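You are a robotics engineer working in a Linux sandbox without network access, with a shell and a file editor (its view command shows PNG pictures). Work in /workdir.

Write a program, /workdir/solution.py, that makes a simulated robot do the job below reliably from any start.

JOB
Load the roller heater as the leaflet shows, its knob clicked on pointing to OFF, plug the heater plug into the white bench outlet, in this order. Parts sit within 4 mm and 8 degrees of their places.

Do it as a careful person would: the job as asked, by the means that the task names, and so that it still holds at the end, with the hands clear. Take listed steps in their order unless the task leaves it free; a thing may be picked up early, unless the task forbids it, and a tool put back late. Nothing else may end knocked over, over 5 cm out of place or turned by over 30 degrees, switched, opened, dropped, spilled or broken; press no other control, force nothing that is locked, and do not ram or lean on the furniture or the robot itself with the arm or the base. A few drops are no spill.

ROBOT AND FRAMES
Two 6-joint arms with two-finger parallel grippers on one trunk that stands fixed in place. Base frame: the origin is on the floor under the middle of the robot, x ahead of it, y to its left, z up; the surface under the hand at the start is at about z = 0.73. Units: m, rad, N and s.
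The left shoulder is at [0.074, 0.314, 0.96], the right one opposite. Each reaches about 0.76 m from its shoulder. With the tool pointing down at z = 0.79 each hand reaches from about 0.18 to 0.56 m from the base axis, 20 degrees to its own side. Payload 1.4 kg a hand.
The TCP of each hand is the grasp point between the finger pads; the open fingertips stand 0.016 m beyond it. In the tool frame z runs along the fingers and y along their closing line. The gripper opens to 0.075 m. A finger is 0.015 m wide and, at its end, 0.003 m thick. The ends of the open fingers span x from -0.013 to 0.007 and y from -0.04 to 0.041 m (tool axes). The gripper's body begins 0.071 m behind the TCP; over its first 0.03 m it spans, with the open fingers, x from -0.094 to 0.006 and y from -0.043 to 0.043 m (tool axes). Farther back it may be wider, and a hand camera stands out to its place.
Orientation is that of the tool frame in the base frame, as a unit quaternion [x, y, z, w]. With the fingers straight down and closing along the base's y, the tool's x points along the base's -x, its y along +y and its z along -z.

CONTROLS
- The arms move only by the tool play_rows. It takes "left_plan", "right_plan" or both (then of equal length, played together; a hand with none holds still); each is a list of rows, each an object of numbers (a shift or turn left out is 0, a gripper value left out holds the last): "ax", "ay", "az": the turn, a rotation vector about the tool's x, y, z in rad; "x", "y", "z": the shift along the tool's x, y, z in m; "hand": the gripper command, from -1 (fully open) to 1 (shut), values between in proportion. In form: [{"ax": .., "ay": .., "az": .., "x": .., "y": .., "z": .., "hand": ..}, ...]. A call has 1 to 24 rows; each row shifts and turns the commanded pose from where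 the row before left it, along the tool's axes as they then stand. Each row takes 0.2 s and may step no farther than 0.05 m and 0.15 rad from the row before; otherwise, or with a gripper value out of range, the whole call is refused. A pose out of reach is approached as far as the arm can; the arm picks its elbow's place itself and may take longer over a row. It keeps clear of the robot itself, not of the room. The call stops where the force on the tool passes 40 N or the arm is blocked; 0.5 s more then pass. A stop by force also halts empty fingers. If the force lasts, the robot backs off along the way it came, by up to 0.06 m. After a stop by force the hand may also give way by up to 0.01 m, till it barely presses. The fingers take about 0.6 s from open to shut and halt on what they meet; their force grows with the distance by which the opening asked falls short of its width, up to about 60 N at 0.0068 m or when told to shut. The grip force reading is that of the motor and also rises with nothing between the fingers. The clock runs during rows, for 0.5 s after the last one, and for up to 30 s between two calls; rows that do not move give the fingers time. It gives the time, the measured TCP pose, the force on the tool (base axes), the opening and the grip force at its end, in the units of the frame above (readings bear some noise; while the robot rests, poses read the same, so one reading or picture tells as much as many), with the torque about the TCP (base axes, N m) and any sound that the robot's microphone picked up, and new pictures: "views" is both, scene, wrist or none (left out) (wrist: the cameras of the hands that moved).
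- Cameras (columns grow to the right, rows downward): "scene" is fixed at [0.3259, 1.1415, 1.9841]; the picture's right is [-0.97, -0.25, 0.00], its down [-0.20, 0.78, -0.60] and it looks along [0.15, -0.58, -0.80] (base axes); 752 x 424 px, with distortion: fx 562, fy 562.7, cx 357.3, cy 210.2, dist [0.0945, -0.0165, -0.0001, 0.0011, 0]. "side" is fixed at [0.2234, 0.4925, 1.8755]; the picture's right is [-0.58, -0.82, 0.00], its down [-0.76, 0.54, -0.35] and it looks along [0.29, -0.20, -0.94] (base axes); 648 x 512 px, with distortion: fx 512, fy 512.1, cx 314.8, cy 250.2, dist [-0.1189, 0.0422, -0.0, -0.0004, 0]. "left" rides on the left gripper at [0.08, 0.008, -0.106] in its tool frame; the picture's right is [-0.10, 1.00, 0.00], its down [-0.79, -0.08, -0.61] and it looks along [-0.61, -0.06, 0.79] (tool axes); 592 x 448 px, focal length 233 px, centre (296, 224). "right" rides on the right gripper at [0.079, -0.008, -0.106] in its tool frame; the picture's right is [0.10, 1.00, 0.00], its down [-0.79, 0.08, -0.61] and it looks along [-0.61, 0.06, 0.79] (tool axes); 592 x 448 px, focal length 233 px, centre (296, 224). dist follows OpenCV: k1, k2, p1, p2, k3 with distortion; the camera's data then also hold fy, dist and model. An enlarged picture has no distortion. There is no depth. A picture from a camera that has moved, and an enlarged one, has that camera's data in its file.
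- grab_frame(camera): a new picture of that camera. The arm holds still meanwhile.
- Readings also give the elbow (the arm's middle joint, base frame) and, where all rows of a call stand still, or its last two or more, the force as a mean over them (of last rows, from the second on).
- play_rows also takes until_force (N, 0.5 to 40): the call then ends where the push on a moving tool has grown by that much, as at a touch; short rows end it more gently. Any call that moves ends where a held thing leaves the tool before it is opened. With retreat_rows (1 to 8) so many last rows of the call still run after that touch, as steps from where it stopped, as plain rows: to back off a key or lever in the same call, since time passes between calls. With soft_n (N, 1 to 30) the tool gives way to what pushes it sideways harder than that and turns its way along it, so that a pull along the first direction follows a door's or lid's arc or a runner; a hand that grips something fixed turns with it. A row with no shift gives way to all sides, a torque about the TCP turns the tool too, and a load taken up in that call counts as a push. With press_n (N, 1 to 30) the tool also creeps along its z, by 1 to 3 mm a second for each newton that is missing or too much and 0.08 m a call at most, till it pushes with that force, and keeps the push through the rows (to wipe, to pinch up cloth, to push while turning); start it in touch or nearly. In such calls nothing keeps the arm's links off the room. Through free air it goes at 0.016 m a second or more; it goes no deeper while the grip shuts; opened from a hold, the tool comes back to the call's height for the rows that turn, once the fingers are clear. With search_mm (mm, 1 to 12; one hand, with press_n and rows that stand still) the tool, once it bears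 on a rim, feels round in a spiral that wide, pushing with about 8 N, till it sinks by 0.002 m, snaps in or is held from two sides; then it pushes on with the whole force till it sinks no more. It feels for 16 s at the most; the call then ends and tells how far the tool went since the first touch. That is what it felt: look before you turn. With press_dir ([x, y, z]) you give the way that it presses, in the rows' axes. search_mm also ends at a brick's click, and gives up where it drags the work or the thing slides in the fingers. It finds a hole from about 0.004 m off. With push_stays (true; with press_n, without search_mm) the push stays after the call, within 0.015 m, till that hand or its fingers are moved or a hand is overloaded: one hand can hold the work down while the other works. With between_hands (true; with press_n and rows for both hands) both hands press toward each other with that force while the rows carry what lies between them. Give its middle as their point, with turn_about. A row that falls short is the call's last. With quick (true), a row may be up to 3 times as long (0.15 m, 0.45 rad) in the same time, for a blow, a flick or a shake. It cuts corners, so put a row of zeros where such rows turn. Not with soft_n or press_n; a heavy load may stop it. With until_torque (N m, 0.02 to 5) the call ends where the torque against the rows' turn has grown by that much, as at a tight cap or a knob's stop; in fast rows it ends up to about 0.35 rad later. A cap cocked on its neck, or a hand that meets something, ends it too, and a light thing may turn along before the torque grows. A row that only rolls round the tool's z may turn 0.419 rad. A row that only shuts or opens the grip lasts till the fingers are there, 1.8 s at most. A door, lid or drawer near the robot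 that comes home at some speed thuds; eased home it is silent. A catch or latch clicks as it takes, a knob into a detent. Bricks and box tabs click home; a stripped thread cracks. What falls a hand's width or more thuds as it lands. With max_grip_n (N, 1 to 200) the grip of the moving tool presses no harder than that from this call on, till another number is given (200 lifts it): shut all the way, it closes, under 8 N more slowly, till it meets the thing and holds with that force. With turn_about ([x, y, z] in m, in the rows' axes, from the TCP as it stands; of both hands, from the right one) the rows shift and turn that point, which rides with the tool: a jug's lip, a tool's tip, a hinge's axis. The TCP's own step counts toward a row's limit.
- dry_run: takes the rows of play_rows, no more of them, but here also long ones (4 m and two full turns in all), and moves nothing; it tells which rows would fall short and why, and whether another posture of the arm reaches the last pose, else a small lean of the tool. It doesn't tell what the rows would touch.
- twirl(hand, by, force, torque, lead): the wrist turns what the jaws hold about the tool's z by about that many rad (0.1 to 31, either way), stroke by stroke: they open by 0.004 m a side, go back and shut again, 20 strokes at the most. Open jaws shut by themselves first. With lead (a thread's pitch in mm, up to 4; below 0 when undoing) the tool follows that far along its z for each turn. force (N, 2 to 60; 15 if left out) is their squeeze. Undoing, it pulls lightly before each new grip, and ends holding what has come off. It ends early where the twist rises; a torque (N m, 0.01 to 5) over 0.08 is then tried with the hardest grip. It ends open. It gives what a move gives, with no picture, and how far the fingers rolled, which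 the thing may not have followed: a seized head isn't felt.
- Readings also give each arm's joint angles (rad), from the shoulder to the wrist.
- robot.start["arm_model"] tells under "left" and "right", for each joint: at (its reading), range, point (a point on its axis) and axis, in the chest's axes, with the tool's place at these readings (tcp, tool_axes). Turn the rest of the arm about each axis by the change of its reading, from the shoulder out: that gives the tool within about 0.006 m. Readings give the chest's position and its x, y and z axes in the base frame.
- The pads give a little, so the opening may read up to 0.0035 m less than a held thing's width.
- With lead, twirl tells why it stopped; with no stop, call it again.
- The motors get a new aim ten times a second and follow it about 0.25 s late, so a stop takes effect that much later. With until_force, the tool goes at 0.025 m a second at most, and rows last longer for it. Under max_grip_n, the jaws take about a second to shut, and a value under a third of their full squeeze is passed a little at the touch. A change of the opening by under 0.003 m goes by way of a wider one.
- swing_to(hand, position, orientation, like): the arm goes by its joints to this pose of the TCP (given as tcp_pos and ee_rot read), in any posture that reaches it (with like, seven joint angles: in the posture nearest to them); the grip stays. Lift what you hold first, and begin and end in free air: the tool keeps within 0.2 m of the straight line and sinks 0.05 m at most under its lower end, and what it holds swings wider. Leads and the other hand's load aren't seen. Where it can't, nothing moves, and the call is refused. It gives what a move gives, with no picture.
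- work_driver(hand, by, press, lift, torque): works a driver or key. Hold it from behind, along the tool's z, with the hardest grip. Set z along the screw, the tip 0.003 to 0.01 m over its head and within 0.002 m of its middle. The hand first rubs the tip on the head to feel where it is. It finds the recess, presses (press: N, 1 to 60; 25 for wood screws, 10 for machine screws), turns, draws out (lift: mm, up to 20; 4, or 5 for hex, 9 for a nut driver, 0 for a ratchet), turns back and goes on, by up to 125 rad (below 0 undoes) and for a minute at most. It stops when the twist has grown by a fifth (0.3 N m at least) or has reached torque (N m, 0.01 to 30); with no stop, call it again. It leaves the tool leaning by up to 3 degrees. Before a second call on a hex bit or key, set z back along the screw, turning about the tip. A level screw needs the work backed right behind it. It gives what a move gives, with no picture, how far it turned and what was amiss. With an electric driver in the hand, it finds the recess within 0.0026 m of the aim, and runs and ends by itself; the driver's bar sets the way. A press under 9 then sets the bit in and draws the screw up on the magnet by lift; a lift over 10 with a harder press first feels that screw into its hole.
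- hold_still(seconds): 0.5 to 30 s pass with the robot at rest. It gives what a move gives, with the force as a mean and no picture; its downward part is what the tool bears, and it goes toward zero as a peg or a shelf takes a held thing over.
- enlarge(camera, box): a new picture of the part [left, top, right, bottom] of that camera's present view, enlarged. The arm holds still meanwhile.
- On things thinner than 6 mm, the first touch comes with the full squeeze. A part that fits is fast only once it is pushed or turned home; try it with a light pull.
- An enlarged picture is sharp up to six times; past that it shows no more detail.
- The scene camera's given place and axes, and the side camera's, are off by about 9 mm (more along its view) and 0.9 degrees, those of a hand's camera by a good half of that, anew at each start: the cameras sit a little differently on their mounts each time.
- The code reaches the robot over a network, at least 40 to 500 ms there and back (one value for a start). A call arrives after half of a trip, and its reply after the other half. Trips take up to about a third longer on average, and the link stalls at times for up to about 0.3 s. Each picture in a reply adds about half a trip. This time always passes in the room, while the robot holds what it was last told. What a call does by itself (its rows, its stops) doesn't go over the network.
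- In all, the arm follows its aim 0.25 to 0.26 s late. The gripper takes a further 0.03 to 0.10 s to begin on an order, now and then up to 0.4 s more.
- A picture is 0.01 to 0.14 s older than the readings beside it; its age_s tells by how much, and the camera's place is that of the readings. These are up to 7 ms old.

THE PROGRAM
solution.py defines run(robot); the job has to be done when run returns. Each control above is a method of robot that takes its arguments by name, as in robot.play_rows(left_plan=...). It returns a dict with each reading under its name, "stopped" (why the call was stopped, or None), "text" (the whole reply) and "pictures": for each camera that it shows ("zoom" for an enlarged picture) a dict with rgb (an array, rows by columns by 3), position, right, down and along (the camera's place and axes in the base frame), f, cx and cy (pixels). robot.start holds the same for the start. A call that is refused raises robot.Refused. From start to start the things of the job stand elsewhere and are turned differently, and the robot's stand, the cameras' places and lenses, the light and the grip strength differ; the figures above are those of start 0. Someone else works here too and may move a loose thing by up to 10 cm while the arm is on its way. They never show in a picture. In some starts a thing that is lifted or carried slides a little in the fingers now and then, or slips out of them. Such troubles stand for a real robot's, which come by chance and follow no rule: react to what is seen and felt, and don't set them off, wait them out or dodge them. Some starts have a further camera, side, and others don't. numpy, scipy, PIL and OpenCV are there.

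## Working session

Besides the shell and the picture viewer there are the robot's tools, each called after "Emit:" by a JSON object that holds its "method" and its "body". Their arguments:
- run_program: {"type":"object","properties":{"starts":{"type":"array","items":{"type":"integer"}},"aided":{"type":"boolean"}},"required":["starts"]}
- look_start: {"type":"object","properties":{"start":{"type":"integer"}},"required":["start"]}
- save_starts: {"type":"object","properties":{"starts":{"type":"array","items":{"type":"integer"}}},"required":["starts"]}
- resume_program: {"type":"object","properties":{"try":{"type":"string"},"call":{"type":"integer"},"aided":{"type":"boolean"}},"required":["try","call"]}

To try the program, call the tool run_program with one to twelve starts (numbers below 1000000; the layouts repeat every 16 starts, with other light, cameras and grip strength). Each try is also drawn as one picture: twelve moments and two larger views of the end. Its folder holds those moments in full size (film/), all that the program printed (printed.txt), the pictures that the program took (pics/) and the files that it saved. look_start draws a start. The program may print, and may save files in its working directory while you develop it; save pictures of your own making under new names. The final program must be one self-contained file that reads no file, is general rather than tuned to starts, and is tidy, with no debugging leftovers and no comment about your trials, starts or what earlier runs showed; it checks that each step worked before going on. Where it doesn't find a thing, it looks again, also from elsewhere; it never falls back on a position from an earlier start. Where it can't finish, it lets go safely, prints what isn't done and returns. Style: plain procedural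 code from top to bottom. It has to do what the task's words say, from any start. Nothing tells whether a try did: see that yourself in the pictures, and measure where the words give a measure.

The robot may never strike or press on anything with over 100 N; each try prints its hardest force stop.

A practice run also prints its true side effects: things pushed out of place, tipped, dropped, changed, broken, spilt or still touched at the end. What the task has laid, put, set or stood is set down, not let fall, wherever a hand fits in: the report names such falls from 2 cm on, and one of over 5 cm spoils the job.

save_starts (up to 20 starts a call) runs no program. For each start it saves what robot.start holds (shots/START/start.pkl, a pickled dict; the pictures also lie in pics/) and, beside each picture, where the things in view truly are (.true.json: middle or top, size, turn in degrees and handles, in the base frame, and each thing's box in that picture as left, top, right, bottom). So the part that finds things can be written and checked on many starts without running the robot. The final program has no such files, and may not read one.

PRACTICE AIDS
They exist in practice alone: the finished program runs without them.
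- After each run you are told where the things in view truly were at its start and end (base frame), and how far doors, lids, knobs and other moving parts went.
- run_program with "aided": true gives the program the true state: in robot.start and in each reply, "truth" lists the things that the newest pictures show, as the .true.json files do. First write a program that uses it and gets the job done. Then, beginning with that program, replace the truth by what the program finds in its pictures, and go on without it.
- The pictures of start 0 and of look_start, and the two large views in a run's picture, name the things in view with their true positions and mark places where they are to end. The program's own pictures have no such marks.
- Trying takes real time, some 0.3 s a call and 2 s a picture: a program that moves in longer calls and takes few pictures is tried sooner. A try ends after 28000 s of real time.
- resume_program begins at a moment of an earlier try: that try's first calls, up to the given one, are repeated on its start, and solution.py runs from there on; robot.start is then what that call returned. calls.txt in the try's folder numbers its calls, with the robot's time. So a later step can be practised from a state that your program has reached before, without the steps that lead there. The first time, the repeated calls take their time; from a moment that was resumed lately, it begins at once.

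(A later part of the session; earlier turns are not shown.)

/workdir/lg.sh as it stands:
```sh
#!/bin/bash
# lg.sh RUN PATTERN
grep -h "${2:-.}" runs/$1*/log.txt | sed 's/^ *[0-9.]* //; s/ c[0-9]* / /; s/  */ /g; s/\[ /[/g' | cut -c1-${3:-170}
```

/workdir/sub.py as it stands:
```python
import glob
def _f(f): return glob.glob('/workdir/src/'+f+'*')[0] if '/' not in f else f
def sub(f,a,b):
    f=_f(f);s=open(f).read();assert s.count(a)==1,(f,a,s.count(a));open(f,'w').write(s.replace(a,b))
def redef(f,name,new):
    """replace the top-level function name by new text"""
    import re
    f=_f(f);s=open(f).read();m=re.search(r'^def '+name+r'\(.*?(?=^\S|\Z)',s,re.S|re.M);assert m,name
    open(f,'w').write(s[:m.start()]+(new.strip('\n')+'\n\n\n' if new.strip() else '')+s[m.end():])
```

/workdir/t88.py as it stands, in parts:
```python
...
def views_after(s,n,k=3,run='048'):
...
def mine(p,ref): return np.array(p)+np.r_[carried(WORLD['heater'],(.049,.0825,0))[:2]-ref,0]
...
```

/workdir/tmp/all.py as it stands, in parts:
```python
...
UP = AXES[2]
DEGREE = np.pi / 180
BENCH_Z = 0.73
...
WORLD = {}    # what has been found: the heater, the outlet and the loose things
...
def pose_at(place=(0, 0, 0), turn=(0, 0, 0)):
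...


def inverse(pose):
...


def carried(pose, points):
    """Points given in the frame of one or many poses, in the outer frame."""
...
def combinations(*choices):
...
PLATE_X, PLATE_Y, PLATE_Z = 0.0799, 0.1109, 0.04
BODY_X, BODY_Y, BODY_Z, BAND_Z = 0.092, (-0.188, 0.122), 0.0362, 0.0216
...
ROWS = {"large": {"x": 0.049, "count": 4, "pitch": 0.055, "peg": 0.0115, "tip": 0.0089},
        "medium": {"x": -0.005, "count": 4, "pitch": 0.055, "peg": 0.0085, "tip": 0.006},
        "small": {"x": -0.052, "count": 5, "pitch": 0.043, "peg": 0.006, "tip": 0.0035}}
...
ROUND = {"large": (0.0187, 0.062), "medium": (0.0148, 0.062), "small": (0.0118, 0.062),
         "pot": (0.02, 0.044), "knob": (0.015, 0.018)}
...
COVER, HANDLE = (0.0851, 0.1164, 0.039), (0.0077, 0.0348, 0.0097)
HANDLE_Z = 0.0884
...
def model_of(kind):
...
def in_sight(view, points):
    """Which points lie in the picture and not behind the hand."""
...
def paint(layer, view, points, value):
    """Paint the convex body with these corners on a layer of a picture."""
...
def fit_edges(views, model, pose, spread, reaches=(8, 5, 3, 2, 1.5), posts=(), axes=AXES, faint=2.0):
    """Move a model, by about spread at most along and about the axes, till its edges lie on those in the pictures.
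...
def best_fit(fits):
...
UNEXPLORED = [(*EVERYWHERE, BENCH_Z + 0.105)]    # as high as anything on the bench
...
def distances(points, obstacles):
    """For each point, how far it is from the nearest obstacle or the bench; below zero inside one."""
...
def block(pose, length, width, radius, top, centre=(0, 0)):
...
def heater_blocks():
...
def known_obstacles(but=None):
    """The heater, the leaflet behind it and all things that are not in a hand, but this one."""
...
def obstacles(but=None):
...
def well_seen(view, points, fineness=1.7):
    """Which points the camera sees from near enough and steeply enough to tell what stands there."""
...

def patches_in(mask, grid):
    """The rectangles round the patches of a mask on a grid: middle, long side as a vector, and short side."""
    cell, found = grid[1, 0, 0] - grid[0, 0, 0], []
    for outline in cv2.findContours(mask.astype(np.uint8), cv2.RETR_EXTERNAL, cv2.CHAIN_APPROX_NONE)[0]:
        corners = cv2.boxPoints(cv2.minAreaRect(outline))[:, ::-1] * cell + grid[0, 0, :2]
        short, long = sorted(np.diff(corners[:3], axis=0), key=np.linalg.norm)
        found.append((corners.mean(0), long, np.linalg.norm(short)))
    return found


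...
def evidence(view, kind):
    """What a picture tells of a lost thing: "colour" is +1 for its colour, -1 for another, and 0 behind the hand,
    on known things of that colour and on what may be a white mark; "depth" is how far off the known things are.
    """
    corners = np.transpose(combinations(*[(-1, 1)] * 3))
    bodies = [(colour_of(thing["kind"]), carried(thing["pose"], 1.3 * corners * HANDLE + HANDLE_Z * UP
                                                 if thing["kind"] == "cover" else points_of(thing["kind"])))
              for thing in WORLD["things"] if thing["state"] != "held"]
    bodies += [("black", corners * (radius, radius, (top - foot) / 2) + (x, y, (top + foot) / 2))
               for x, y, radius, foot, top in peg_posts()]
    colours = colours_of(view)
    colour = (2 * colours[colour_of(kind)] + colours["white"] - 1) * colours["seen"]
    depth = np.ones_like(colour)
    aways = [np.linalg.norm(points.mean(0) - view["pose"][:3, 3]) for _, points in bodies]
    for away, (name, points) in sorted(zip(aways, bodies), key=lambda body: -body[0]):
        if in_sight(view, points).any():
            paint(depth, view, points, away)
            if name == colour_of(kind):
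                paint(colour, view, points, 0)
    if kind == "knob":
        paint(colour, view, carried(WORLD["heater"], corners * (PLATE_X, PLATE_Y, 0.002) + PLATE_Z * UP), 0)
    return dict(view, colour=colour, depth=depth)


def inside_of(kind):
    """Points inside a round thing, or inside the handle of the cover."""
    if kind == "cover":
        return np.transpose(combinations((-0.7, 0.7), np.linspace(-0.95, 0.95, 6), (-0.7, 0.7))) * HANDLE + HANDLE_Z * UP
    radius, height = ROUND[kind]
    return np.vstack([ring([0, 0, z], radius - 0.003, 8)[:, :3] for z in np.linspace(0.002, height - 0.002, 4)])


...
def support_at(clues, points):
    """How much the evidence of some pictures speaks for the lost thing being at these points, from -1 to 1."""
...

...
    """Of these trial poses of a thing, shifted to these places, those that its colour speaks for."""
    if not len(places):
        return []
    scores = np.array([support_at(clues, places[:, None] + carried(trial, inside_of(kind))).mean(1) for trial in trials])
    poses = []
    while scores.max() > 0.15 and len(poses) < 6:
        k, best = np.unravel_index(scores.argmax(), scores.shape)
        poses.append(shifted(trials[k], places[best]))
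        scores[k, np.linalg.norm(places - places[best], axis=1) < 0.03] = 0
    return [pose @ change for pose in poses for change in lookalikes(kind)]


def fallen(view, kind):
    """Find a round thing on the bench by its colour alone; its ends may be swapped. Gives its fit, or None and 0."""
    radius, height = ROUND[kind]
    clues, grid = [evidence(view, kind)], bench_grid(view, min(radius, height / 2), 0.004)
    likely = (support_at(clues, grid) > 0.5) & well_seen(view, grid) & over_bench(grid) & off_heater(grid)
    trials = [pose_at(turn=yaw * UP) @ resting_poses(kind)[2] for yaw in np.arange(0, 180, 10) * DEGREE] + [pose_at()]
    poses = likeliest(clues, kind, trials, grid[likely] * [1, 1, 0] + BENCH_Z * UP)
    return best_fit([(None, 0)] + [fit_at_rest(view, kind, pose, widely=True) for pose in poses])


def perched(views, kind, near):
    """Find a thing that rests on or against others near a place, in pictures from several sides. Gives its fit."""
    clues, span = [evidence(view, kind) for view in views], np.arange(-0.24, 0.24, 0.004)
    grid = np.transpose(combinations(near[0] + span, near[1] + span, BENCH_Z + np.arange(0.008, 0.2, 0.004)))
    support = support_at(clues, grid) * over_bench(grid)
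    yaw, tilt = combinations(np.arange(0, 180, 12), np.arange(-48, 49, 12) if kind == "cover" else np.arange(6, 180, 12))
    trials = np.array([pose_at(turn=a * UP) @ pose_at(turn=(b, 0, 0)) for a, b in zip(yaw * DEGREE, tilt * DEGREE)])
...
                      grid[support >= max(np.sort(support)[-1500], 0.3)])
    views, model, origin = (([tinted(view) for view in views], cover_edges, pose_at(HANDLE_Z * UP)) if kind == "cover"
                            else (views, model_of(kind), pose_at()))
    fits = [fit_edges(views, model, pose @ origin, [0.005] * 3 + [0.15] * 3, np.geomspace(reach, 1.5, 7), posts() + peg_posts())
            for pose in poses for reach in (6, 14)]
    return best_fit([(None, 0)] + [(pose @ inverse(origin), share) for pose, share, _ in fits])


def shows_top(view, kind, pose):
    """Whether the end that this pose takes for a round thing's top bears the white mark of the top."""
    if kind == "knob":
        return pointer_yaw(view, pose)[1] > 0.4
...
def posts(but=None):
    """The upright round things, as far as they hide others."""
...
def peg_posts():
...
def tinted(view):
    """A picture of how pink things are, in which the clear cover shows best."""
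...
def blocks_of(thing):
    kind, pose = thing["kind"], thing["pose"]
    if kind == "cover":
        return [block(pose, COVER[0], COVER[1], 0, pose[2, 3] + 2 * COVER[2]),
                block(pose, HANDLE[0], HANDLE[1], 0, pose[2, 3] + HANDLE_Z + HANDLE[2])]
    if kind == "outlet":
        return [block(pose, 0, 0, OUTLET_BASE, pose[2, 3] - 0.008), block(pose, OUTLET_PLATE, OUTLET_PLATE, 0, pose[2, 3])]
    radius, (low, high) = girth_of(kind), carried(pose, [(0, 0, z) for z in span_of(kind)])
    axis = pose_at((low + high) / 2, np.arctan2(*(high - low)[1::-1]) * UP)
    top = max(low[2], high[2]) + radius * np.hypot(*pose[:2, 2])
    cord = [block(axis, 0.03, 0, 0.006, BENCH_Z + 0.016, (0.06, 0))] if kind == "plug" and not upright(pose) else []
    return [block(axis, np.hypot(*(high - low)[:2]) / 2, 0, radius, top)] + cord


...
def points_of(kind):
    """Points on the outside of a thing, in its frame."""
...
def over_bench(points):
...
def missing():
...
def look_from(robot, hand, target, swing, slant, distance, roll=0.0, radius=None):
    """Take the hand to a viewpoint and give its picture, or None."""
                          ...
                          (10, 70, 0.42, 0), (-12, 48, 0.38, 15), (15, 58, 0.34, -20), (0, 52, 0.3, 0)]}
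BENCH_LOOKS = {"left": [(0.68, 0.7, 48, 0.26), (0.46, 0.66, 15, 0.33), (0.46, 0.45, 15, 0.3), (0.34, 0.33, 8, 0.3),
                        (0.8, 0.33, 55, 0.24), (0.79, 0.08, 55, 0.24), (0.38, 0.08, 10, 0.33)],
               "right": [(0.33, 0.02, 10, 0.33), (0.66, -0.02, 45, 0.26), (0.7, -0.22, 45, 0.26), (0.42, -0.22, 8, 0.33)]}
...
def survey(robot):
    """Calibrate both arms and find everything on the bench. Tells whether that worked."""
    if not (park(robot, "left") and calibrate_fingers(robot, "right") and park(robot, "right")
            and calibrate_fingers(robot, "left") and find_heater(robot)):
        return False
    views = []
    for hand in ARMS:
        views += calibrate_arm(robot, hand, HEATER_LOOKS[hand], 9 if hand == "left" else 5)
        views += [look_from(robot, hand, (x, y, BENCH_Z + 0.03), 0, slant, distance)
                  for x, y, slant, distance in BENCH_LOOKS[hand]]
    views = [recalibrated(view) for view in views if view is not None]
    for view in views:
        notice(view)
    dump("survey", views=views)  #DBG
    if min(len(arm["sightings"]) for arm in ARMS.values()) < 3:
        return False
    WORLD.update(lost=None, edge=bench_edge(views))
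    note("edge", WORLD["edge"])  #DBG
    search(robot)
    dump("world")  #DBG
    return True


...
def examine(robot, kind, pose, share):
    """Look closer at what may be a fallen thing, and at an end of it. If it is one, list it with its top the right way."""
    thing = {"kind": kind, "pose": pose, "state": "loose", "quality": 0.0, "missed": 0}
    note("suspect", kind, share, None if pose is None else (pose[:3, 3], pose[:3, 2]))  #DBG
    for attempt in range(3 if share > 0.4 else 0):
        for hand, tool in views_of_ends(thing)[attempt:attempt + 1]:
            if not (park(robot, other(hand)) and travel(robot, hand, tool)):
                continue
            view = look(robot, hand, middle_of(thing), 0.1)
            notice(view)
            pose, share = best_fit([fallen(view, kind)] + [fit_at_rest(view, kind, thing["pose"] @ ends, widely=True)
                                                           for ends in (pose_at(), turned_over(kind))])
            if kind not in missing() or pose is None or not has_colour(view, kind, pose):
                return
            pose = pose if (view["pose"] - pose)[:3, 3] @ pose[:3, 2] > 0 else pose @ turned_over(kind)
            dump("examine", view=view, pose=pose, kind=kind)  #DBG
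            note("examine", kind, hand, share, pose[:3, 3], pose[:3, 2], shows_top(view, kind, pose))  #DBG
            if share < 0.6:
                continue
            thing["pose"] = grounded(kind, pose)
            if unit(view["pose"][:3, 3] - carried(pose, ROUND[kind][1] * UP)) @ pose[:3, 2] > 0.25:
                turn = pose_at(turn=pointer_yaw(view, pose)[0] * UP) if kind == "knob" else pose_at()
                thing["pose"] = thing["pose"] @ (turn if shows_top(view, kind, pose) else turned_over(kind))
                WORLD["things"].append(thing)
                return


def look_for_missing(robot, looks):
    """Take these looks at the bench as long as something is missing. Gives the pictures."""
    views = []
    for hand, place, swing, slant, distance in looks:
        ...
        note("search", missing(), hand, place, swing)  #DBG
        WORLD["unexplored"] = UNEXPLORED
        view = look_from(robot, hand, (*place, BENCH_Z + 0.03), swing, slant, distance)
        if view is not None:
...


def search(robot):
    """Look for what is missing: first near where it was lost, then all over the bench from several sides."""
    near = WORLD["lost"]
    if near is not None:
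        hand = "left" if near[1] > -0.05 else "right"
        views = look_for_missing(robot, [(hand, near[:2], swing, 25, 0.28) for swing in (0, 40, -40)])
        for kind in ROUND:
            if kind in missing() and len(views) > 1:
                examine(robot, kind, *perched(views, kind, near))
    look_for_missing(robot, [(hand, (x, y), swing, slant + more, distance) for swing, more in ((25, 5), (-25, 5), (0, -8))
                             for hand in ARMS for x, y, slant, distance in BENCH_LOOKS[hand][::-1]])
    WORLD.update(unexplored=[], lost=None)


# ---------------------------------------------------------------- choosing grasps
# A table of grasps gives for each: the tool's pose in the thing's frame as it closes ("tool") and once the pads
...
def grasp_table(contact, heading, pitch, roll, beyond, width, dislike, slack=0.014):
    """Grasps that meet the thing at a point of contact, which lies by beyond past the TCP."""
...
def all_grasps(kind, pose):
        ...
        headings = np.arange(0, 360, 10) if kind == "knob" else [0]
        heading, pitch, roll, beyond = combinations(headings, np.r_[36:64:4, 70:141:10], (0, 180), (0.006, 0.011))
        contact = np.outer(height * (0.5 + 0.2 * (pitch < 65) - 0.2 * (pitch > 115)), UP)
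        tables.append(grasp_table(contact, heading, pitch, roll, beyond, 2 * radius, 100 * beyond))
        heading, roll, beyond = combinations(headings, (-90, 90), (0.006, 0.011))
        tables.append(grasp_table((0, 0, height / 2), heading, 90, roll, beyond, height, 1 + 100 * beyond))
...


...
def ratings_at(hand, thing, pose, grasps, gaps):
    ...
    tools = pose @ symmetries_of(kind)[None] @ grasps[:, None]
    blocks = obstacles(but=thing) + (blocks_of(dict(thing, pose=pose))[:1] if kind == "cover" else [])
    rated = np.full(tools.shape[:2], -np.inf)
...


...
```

View /workdir/tmp/o.png

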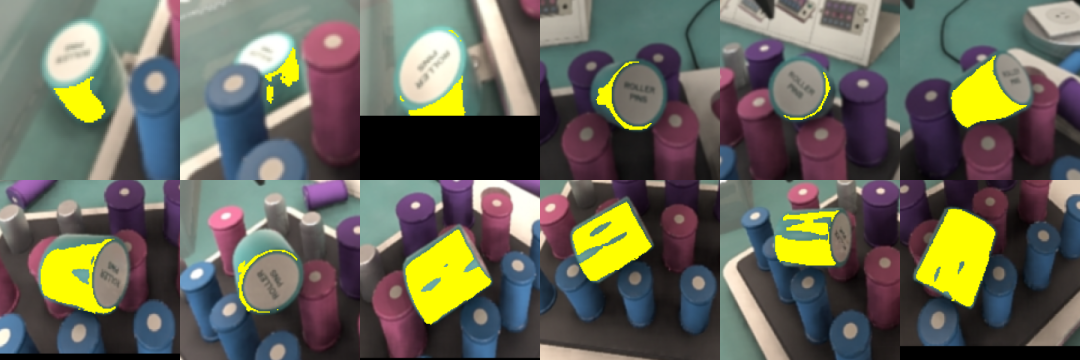

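```bash
cd /workdir && cat > e9.py <<'E'
from sub import *
sub('42','''    if kind == "knob":
        paint(colour, view, carried(WORLD["heater"], corners * (PLATE_X, PLATE_Y, 0.002) + PLATE_Z * UP), 0)
''','''    if kind == "knob":
        paint(colour, view, carried(WORLD["heater"], corners * (PLATE_X, PLATE_Y, 0.002) + PLATE_Z * UP), 0)
    if kind == "pot":    # its label and its highlights lie within the outline of its colour
        for outline in outlines_in(cv2.morphologyEx(colour, cv2.MORPH_CLOSE, np.ones((5, 5))) > 0):
            cv2.fillConvexPoly(colour, cv2.convexHull(outline), 1)
''')
sub('42','''def patches_in(mask, grid):''','''def outlines_in(mask):
    return cv2.findContours(mask.astype(np.uint8), cv2.RETR_EXTERNAL, cv2.CHAIN_APPROX_NONE)[0]


def patches_in(mask, grid):''')
sub('42','''    for outline in cv2.findContours(mask.astype(np.uint8), cv2.RETR_EXTERNAL, cv2.CHAIN_APPROX_NONE)[0]:
        corners''','''    for outline in outlines_in(mask):
        corners''')
redef('42','perched','''
def perched(views, kind, near):
    """Find a thing that rests on or against others near a place, in pictures from several sides. Gives its fit."""
    clues, span = [evidence(view, kind) for view in views], np.arange(-0.24, 0.24, 0.004)
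    heights, tilts = ((np.arange(0.08, 0.2, 0.004), np.arange(-48, 49, 12)) if kind == "cover" else
                      (np.arange(0.008, 0.14, 0.004), np.arange(6, 180, 12)))
    places = np.transpose(combinations(near[0] + span, near[1] + span, BENCH_Z + heights))
    support = support_at(clues, places) * over_bench(places)
    support *= distances(places, [found for found in known_obstacles() if found not in heater_blocks()[2:]]) > 0.006
    order = np.argsort(-support)[:1500]
    trials = np.array([pose_at(turn=yaw * DEGREE * UP) @ pose_at(turn=(tilt * DEGREE, 0, 0))
                       for yaw, tilt in zip(*combinations(np.arange(0, 180, 12), tilts))])
    poses = likeliest(clues, kind, trials @ pose_at(-inside_of(kind).mean(0)), places[order[support[order] > 0.4]])
    views, model, origin = (([tinted(view) for view in views], cover_edges, pose_at(HANDLE_Z * UP)) if kind == "cover"
                            else (views, model_of(kind), pose_at()))
    fits = [fit_edges(views, model, pose @ origin, [0.005] * 3 + [0.15] * 3, np.geomspace(reach, 1.5, 7), posts() + peg_posts())
            for pose in poses for reach in (6, 14)]
    return best_fit([(None, 0)] + [(pose @ inverse(origin), share) for pose, share, _ in fits])
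''')
redef('45','search','''
def search(robot):
    """Look for what is missing: near where it was lost, on the heater, then all over the bench from several sides."""
    middle = carried(WORLD["heater"], (0, 0.08 if "cover" in missing() else -0.04, 0.07))
    for place, slant, distance in [] if WORLD["lost"] is None else [((*WORLD["lost"][:2], LOOK_Z), 25, 0.28), (middle, 30, 0.3)]:
        hand = "left" if place[1] > -0.05 else "right"
        views = look_for_missing(robot, [(hand, place, swing, slant, distance) for swing in (0, 40, -40)])
        for kind in [*ROUND, "cover"]:
            if kind in missing() and len(views) > 1:
                examine(robot, kind, *perched(views, kind, place))
    look_for_missing(robot, [(hand, (x, y, LOOK_Z), swing, slant + more, distance)
                             for swing, more in ((25, 5), (-25, 5), (0, -8))
                             for hand in ARMS for x, y, slant, distance in BENCH_LOOKS[hand][::-1]])
    WORLD.update(unexplored=[], lost=None)
''')
sub('45','''        WORLD["unexplored"] = UNEXPLORED
        view = look_from(robot, hand, (*place, BENCH_Z + 0.03), swing, slant, distance)''','''        leaning_cover = block(WORLD["heater"], BODY_X, 0.2, 0.03, BENCH_Z + 0.18, (0, 0.08))
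        WORLD["unexplored"] = UNEXPLORED + [leaning_cover] * (WORLD["lost"] is not None and "cover" in missing())
        view = look_from(robot, hand, place, swing, slant, distance)''')
sub('45','(x, y, BENCH_Z + 0.03), 0, slant','(x, y, LOOK_Z), 0, slant')
sub('45','BENCH_LOOKS = {','LOOK_Z = BENCH_Z + 0.03\nBENCH_LOOKS = {')
sub('45','''    for attempt in range(3 if share > 0.4 else 0):''','''    if kind == "cover" and share > 0.55:
        WORLD["things"].append(thing)
    for attempt in range(3 if kind in ROUND and share > 0.4 else 0):''')
sub('45','"""Look closer at what may be a fallen thing, and at an end of it. If it is one, list it with its top the right way."""','"""List what seems to be a fallen thing; a round one after a closer look at an end, with its top the right way."""')
sub('44','''        return [block(pose, COVER[0], COVER[1], 0, pose[2, 3] + 2 * COVER[2]),
                block(pose, HANDLE[0], HANDLE[1], 0, pose[2, 3] + HANDLE_Z + HANDLE[2])]''','''        top = carried(pose, points_of(kind))[:, 2].max()
        return [block(pose @ pose_at(COVER[2] * UP), COVER[0], COVER[1], COVER[2] * np.hypot(*pose[:2, 2]), top),
                block(pose, HANDLE[0], HANDLE[1], 0, pose[2, 3] + HANDLE_Z + HANDLE[2])]''')
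sub('55','''(blocks_of(dict(thing, pose=pose))[:1] if kind == "cover" else [])''','''[block(pose, *COVER[:2], 0, pose[2, 3] + 2 * COVER[2])] * level_cover''')
sub('55','''    blocks = obstacles(but=thing) + [block''','''    level_cover = kind == "cover" and bool(pose[2, 2] > 0.995)
    blocks = obstacles(but=thing) + [block''')
sub('55','''        heading, pitch, roll, beyond = combinations(headings, np.r_[36:64:4, 70:141:10], (0, 180), (0.006, 0.011))
        contact = np.outer(height * (0.5 + 0.2 * (pitch < 65) - 0.2 * (pitch > 115)), UP)
        tables.append(grasp_table(contact, heading, pitch, roll, beyond, 2 * radius, 100 * beyond))
''','''        heading, pitch, roll, beyond, slack = combinations(headings, np.r_[36:64:4, 70:141:10], (0, 180), (0.006, 0.011),
                                                           (0.014, 0.006))
        contact = np.outer(height * (0.5 + 0.2 * (pitch < 65) - 0.3 * (pitch > 115)), UP)
        tables.append(grasp_table(contact, heading, pitch, roll, beyond, 2 * radius, 100 * beyond + 400 * (0.014 - slack), slack))
''')
E
python e9.py; python t87.py '048*' cover,pot,knob,large | cut -c6-
cat > t90.py <<'E'
__name__='x'
exec(open('t88.py').read())
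VERB=False
for s,n,kind,p,ref in [(521,440,'knob',(.32,.182,.739),(.623,.355)),(524,169,'large',(.527,.079,.748),(.659,.39))]:
  for v in views_after(s,n,14):
    if in_sight(v,mine(p,ref)[None])[0]:
        WORLD['things']=[t for t in WORLD['things'] if t['state']!='held'];t=time.time();pose,share=fallen(v,kind);print(s,v['hand'],well_seen(v,mine(p,ref)),round(share,2),None if pose is None else (carried(pose,inside_of(kind).mean(0))-mine(p,ref),pose[:3,2]),round(time.time()-t,1))
E
python t90.py; ./lg.sh 048_start518 "approach\|hover\|grip\|relay\|feel\|pushed\|load_part\|no way" 120 | awk -F'[# ]' '$2>1233 && $2<1290'
```

```text
048_start512 knob 0.72 (array([0.156, 0.01 , 0.104]), array([-0.467,  0.17 , -0.868])) 2.3
048_start512 pot 0 None 0.4
048_start512 cover 0 None 0.1
048_start514 large 0.89 (array([-0.018, -0.152,  0.056]), array([ 0.962,  0.272, -0.035])) 2.5
048_start514 knob 0.37 (array([-0.232, -0.058,  0.137]), array([ 0.946, -0.174, -0.275])) 1.5
048_start514 cover 0.47 (array([-0.004,  0.108,  0.054]), array([0.259, 0.404, 0.877])) 7.1
048_start515 knob 0.55 (array([ 0.048, -0.148,  0.048]), array([-0.481,  0.137, -0.866])) 1.4
048_start515 cover 0.7 (array([-0.017,  0.097,  0.053]), array([-0.004,  0.461,  0.887])) 7.2
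048_start518 large 0.82 (array([0.013, 0.054, 0.105]), array([ 0.003,  0.007, -1.   ])) 2.5
048_start518 knob 0.43 (array([-0.124,  0.007,  0.022]), array([-0.223,  0.971, -0.09 ])) 2.7
048_start518 cover 0.65 (array([-0.001,  0.103,  0.052]), array([0.118, 0.442, 0.889])) 6.9
048_start519 large 0.39 (array([-0.041, -0.123,  0.075]), array([ 0.594, -0.484, -0.643])) 2.2
048_start519 knob 0.54 (array([-0.212, -0.008,  0.132]), array([-0.937,  0.197,  0.289])) 1.6
048_start519 pot 0.44 (array([ 0.03 , -0.063,  0.079]), array([ 0.686,  0.314, -0.657])) 1.9
048_start519 cover 0.75 (array([-0.01 ,  0.095,  0.042]), array([0.004, 0.363, 0.932])) 7.9
048_start521 knob 0.44 (array([0.168, 0.024, 0.081]), array([-0.542,  0.654,  0.527])) 0.8
048_start521 cover 0 None 0.3
048_start523 large 0.94 (array([ 0.008, -0.124,  0.055]), array([ 0.964, -0.267, -0.018])) 2.8
048_start523 pot 0.5 (array([-0.031, -0.014,  0.123]), array([ 0.556,  0.526, -0.643])) 2.4
048_start523 cover 0.75 (array([-0.076,  0.148,  0.056]), array([0.321, 0.435, 0.841])) 8.1
048_start524 large 0.71 (array([ 0.024, -0.14 ,  0.098]), array([ 0.042, -0.011, -0.999])) 2.8
048_start524 large 0.93 (array([ 0.035, -0.189,  0.056]), array([-0.941,  0.34 ,  0.007])) 2.8
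048_start524 knob 0.61 (array([ 0.043, -0.15 ,  0.05 ]), array([-0.343,  0.139, -0.929])) 1.5
048_start524 pot 0.38 (array([-0.035,  0.012,  0.135]), array([ 0.142,  0.457, -0.878])) 2.2
048_start524 cover 0.67 (array([-0.05 ,  0.076,  0.053]), array([-0.334,  0.313,  0.889])) 6.7
521 left True 0.37 (array([ 0.002, -0.001,  0.006]), array([-0.861,  0.508,  0.   ])) 0.3
521 left True 1.0 (array([-0.001, -0.   , -0.001]), array([-0.003, -0.003, -1.   ])) 0.2
521 right False 0.41 (array([ 0.188, -0.54 ,  0.005]), array([-0.152, -0.988,  0.003])) 0.2
521 right True 0.7 (array([-0.001, -0.003,  0.006]), array([-0.923,  0.385,  0.   ])) 0.2
524 left True 0.55 (array([0.04 , 0.025, 0.007]), array([ 0.952, -0.305,  0.   ])) 0.7
524 left True 0 None 0.0
524 left False 0 None 0.0
524 right False 0 None 0.0
524 right True 0 None 0.0
524 right True 0 None 0.0
#1241 load_part knob -3.4393
#1241 relay -1.6667 left (array([0.46, 0.35, 0.73]), array([-0., 0., 1.]))
#1241 approach left knob [472.96 288.02 730. ] -1.4459 20.0057
#1244 hover 0.0 [0. 0. 0.]
#1250 load_part knob -2.9726
#1250 relay -1.8964 left (array([0.46, 0.35, 0.73]), array([-0., 0., 1.]))
#1250 approach left knob [472.99 286.8 730. ] -2.9726 19.9906
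#1253 hover 0.0 [0. 0. 0.]
#1261 load_part knob -2.9496
#1261 relay -1.7853 left (array([0.46, 0.35, 0.73]), array([-0., 0., 1.]))
#1261 approach left knob [473.65 287.69 730. ] -1.7853 19.9782
#1266 hover 0.0 [0. 0. 0.]
#1272 load_part knob -2.9233
#1272 relay -1.8676 left (array([0.46, 0.35, 0.73]), array([-0., 0., 1.]))
#1272 approach left knob [472.88 286.89 730. ] -2.9233 19.9879
#1275 hover 0.0 [0. 0. 0.]
#1283 load_part knob -3.017
#1283 relay -1.7912 left (array([0.46, 0.35, 0.73]), array([-0., 0., 1.]))
#1283 approach left knob [473.47 287.83 730. ] -3.017 19.9819
#1288 hover 0.0 [0. 0. 0.]
```

```bash
cd /workdir && cat > e10.py <<'E'
from sub import *
sub('42','radius - 0.003, 8)[:, :3] for z in np.linspace(0.002, height - 0.002, 4)','radius - 0.0015, 10)[:, :3] for z in np.linspace(0.0015, height - 0.0015, 4)')
sub('42','def likeliest(clues, kind, trials, places):','def likeliest(clues, kind, trials, places, count):')
sub('42','len(poses) < 6:','len(poses) < count:')
sub('42','grid[likely] * [1, 1, 0] + BENCH_Z * UP)','grid[likely] * [1, 1, 0] + BENCH_Z * UP, 6 if kind in ROWS else 20)')
sub('42','places[order[support[order] > 0.4]])','places[order[support[order] > 0.4]],\n                      30 if kind in ("pot", "knob") else 6)')
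E
python e10.py; python t87.py '048*' large,medium | cut -c6-;python t87.py '048*' pot | cut -c6-; python t90.py | head -4
```

```text
048_start512 medium 0.78 (array([-0.006,  0.029,  0.103]), array([ 0.012,  0.004, -1.   ])) 2.7
048_start514 large 0.89 (array([-0.018, -0.152,  0.056]), array([ 0.962,  0.272, -0.035])) 3.2
048_start515 medium 0.85 (array([0.03 , 0.02 , 0.121]), array([ 0.774,  0.631, -0.053])) 3.3
048_start518 large 0.83 (array([0.013, 0.054, 0.105]), array([ 0.003,  0.007, -1.   ])) 3.2
048_start519 large 0.38 (array([-0.024, -0.13 ,  0.067]), array([ 0.319, -0.606, -0.728])) 2.5
048_start523 large 0.94 (array([ 0.008, -0.124,  0.055]), array([ 0.964, -0.267, -0.015])) 3.3
048_start524 large 0.72 (array([ 0.026, -0.14 ,  0.037]), array([-0.031,  0.006,  0.999])) 3.1
048_start524 large 0.47 (array([ 0.016, -0.184,  0.063]), array([ 0.283, -0.627, -0.726])) 3.2
048_start524 medium 0.82 (array([ 0.002, -0.153,  0.063]), array([ 0.911, -0.139, -0.389])) 2.4
048_start512 pot 0 None 0.4
048_start519 pot 0.79 (array([ 0.056, -0.047,  0.068]), array([ 0.149, -0.45 , -0.88 ])) 3.6
048_start523 pot 0.45 (array([-0.021,  0.009,  0.116]), array([ 0.323, -0.082, -0.943])) 5.0
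048_start524 pot 0.68 (array([-0.043,  0.036,  0.112]), array([ 0.361, -0.901,  0.241])) 4.7
521 left True 1.0 (array([-0.001, -0.001, -0.002]), array([-0.003,  0.002, -1.   ])) 0.8
521 left True 1.0 (array([-0.001, -0.   , -0.001]), array([-0.003, -0.003, -1.   ])) 0.8
521 right False 0.5 (array([ 0.215, -0.547,  0.006]), array([0.345, 0.939, 0.001])) 0.8
521 right True 1.0 (array([-0.001,  0.001, -0.001]), array([-0.,  0., -1.])) 0.6
```

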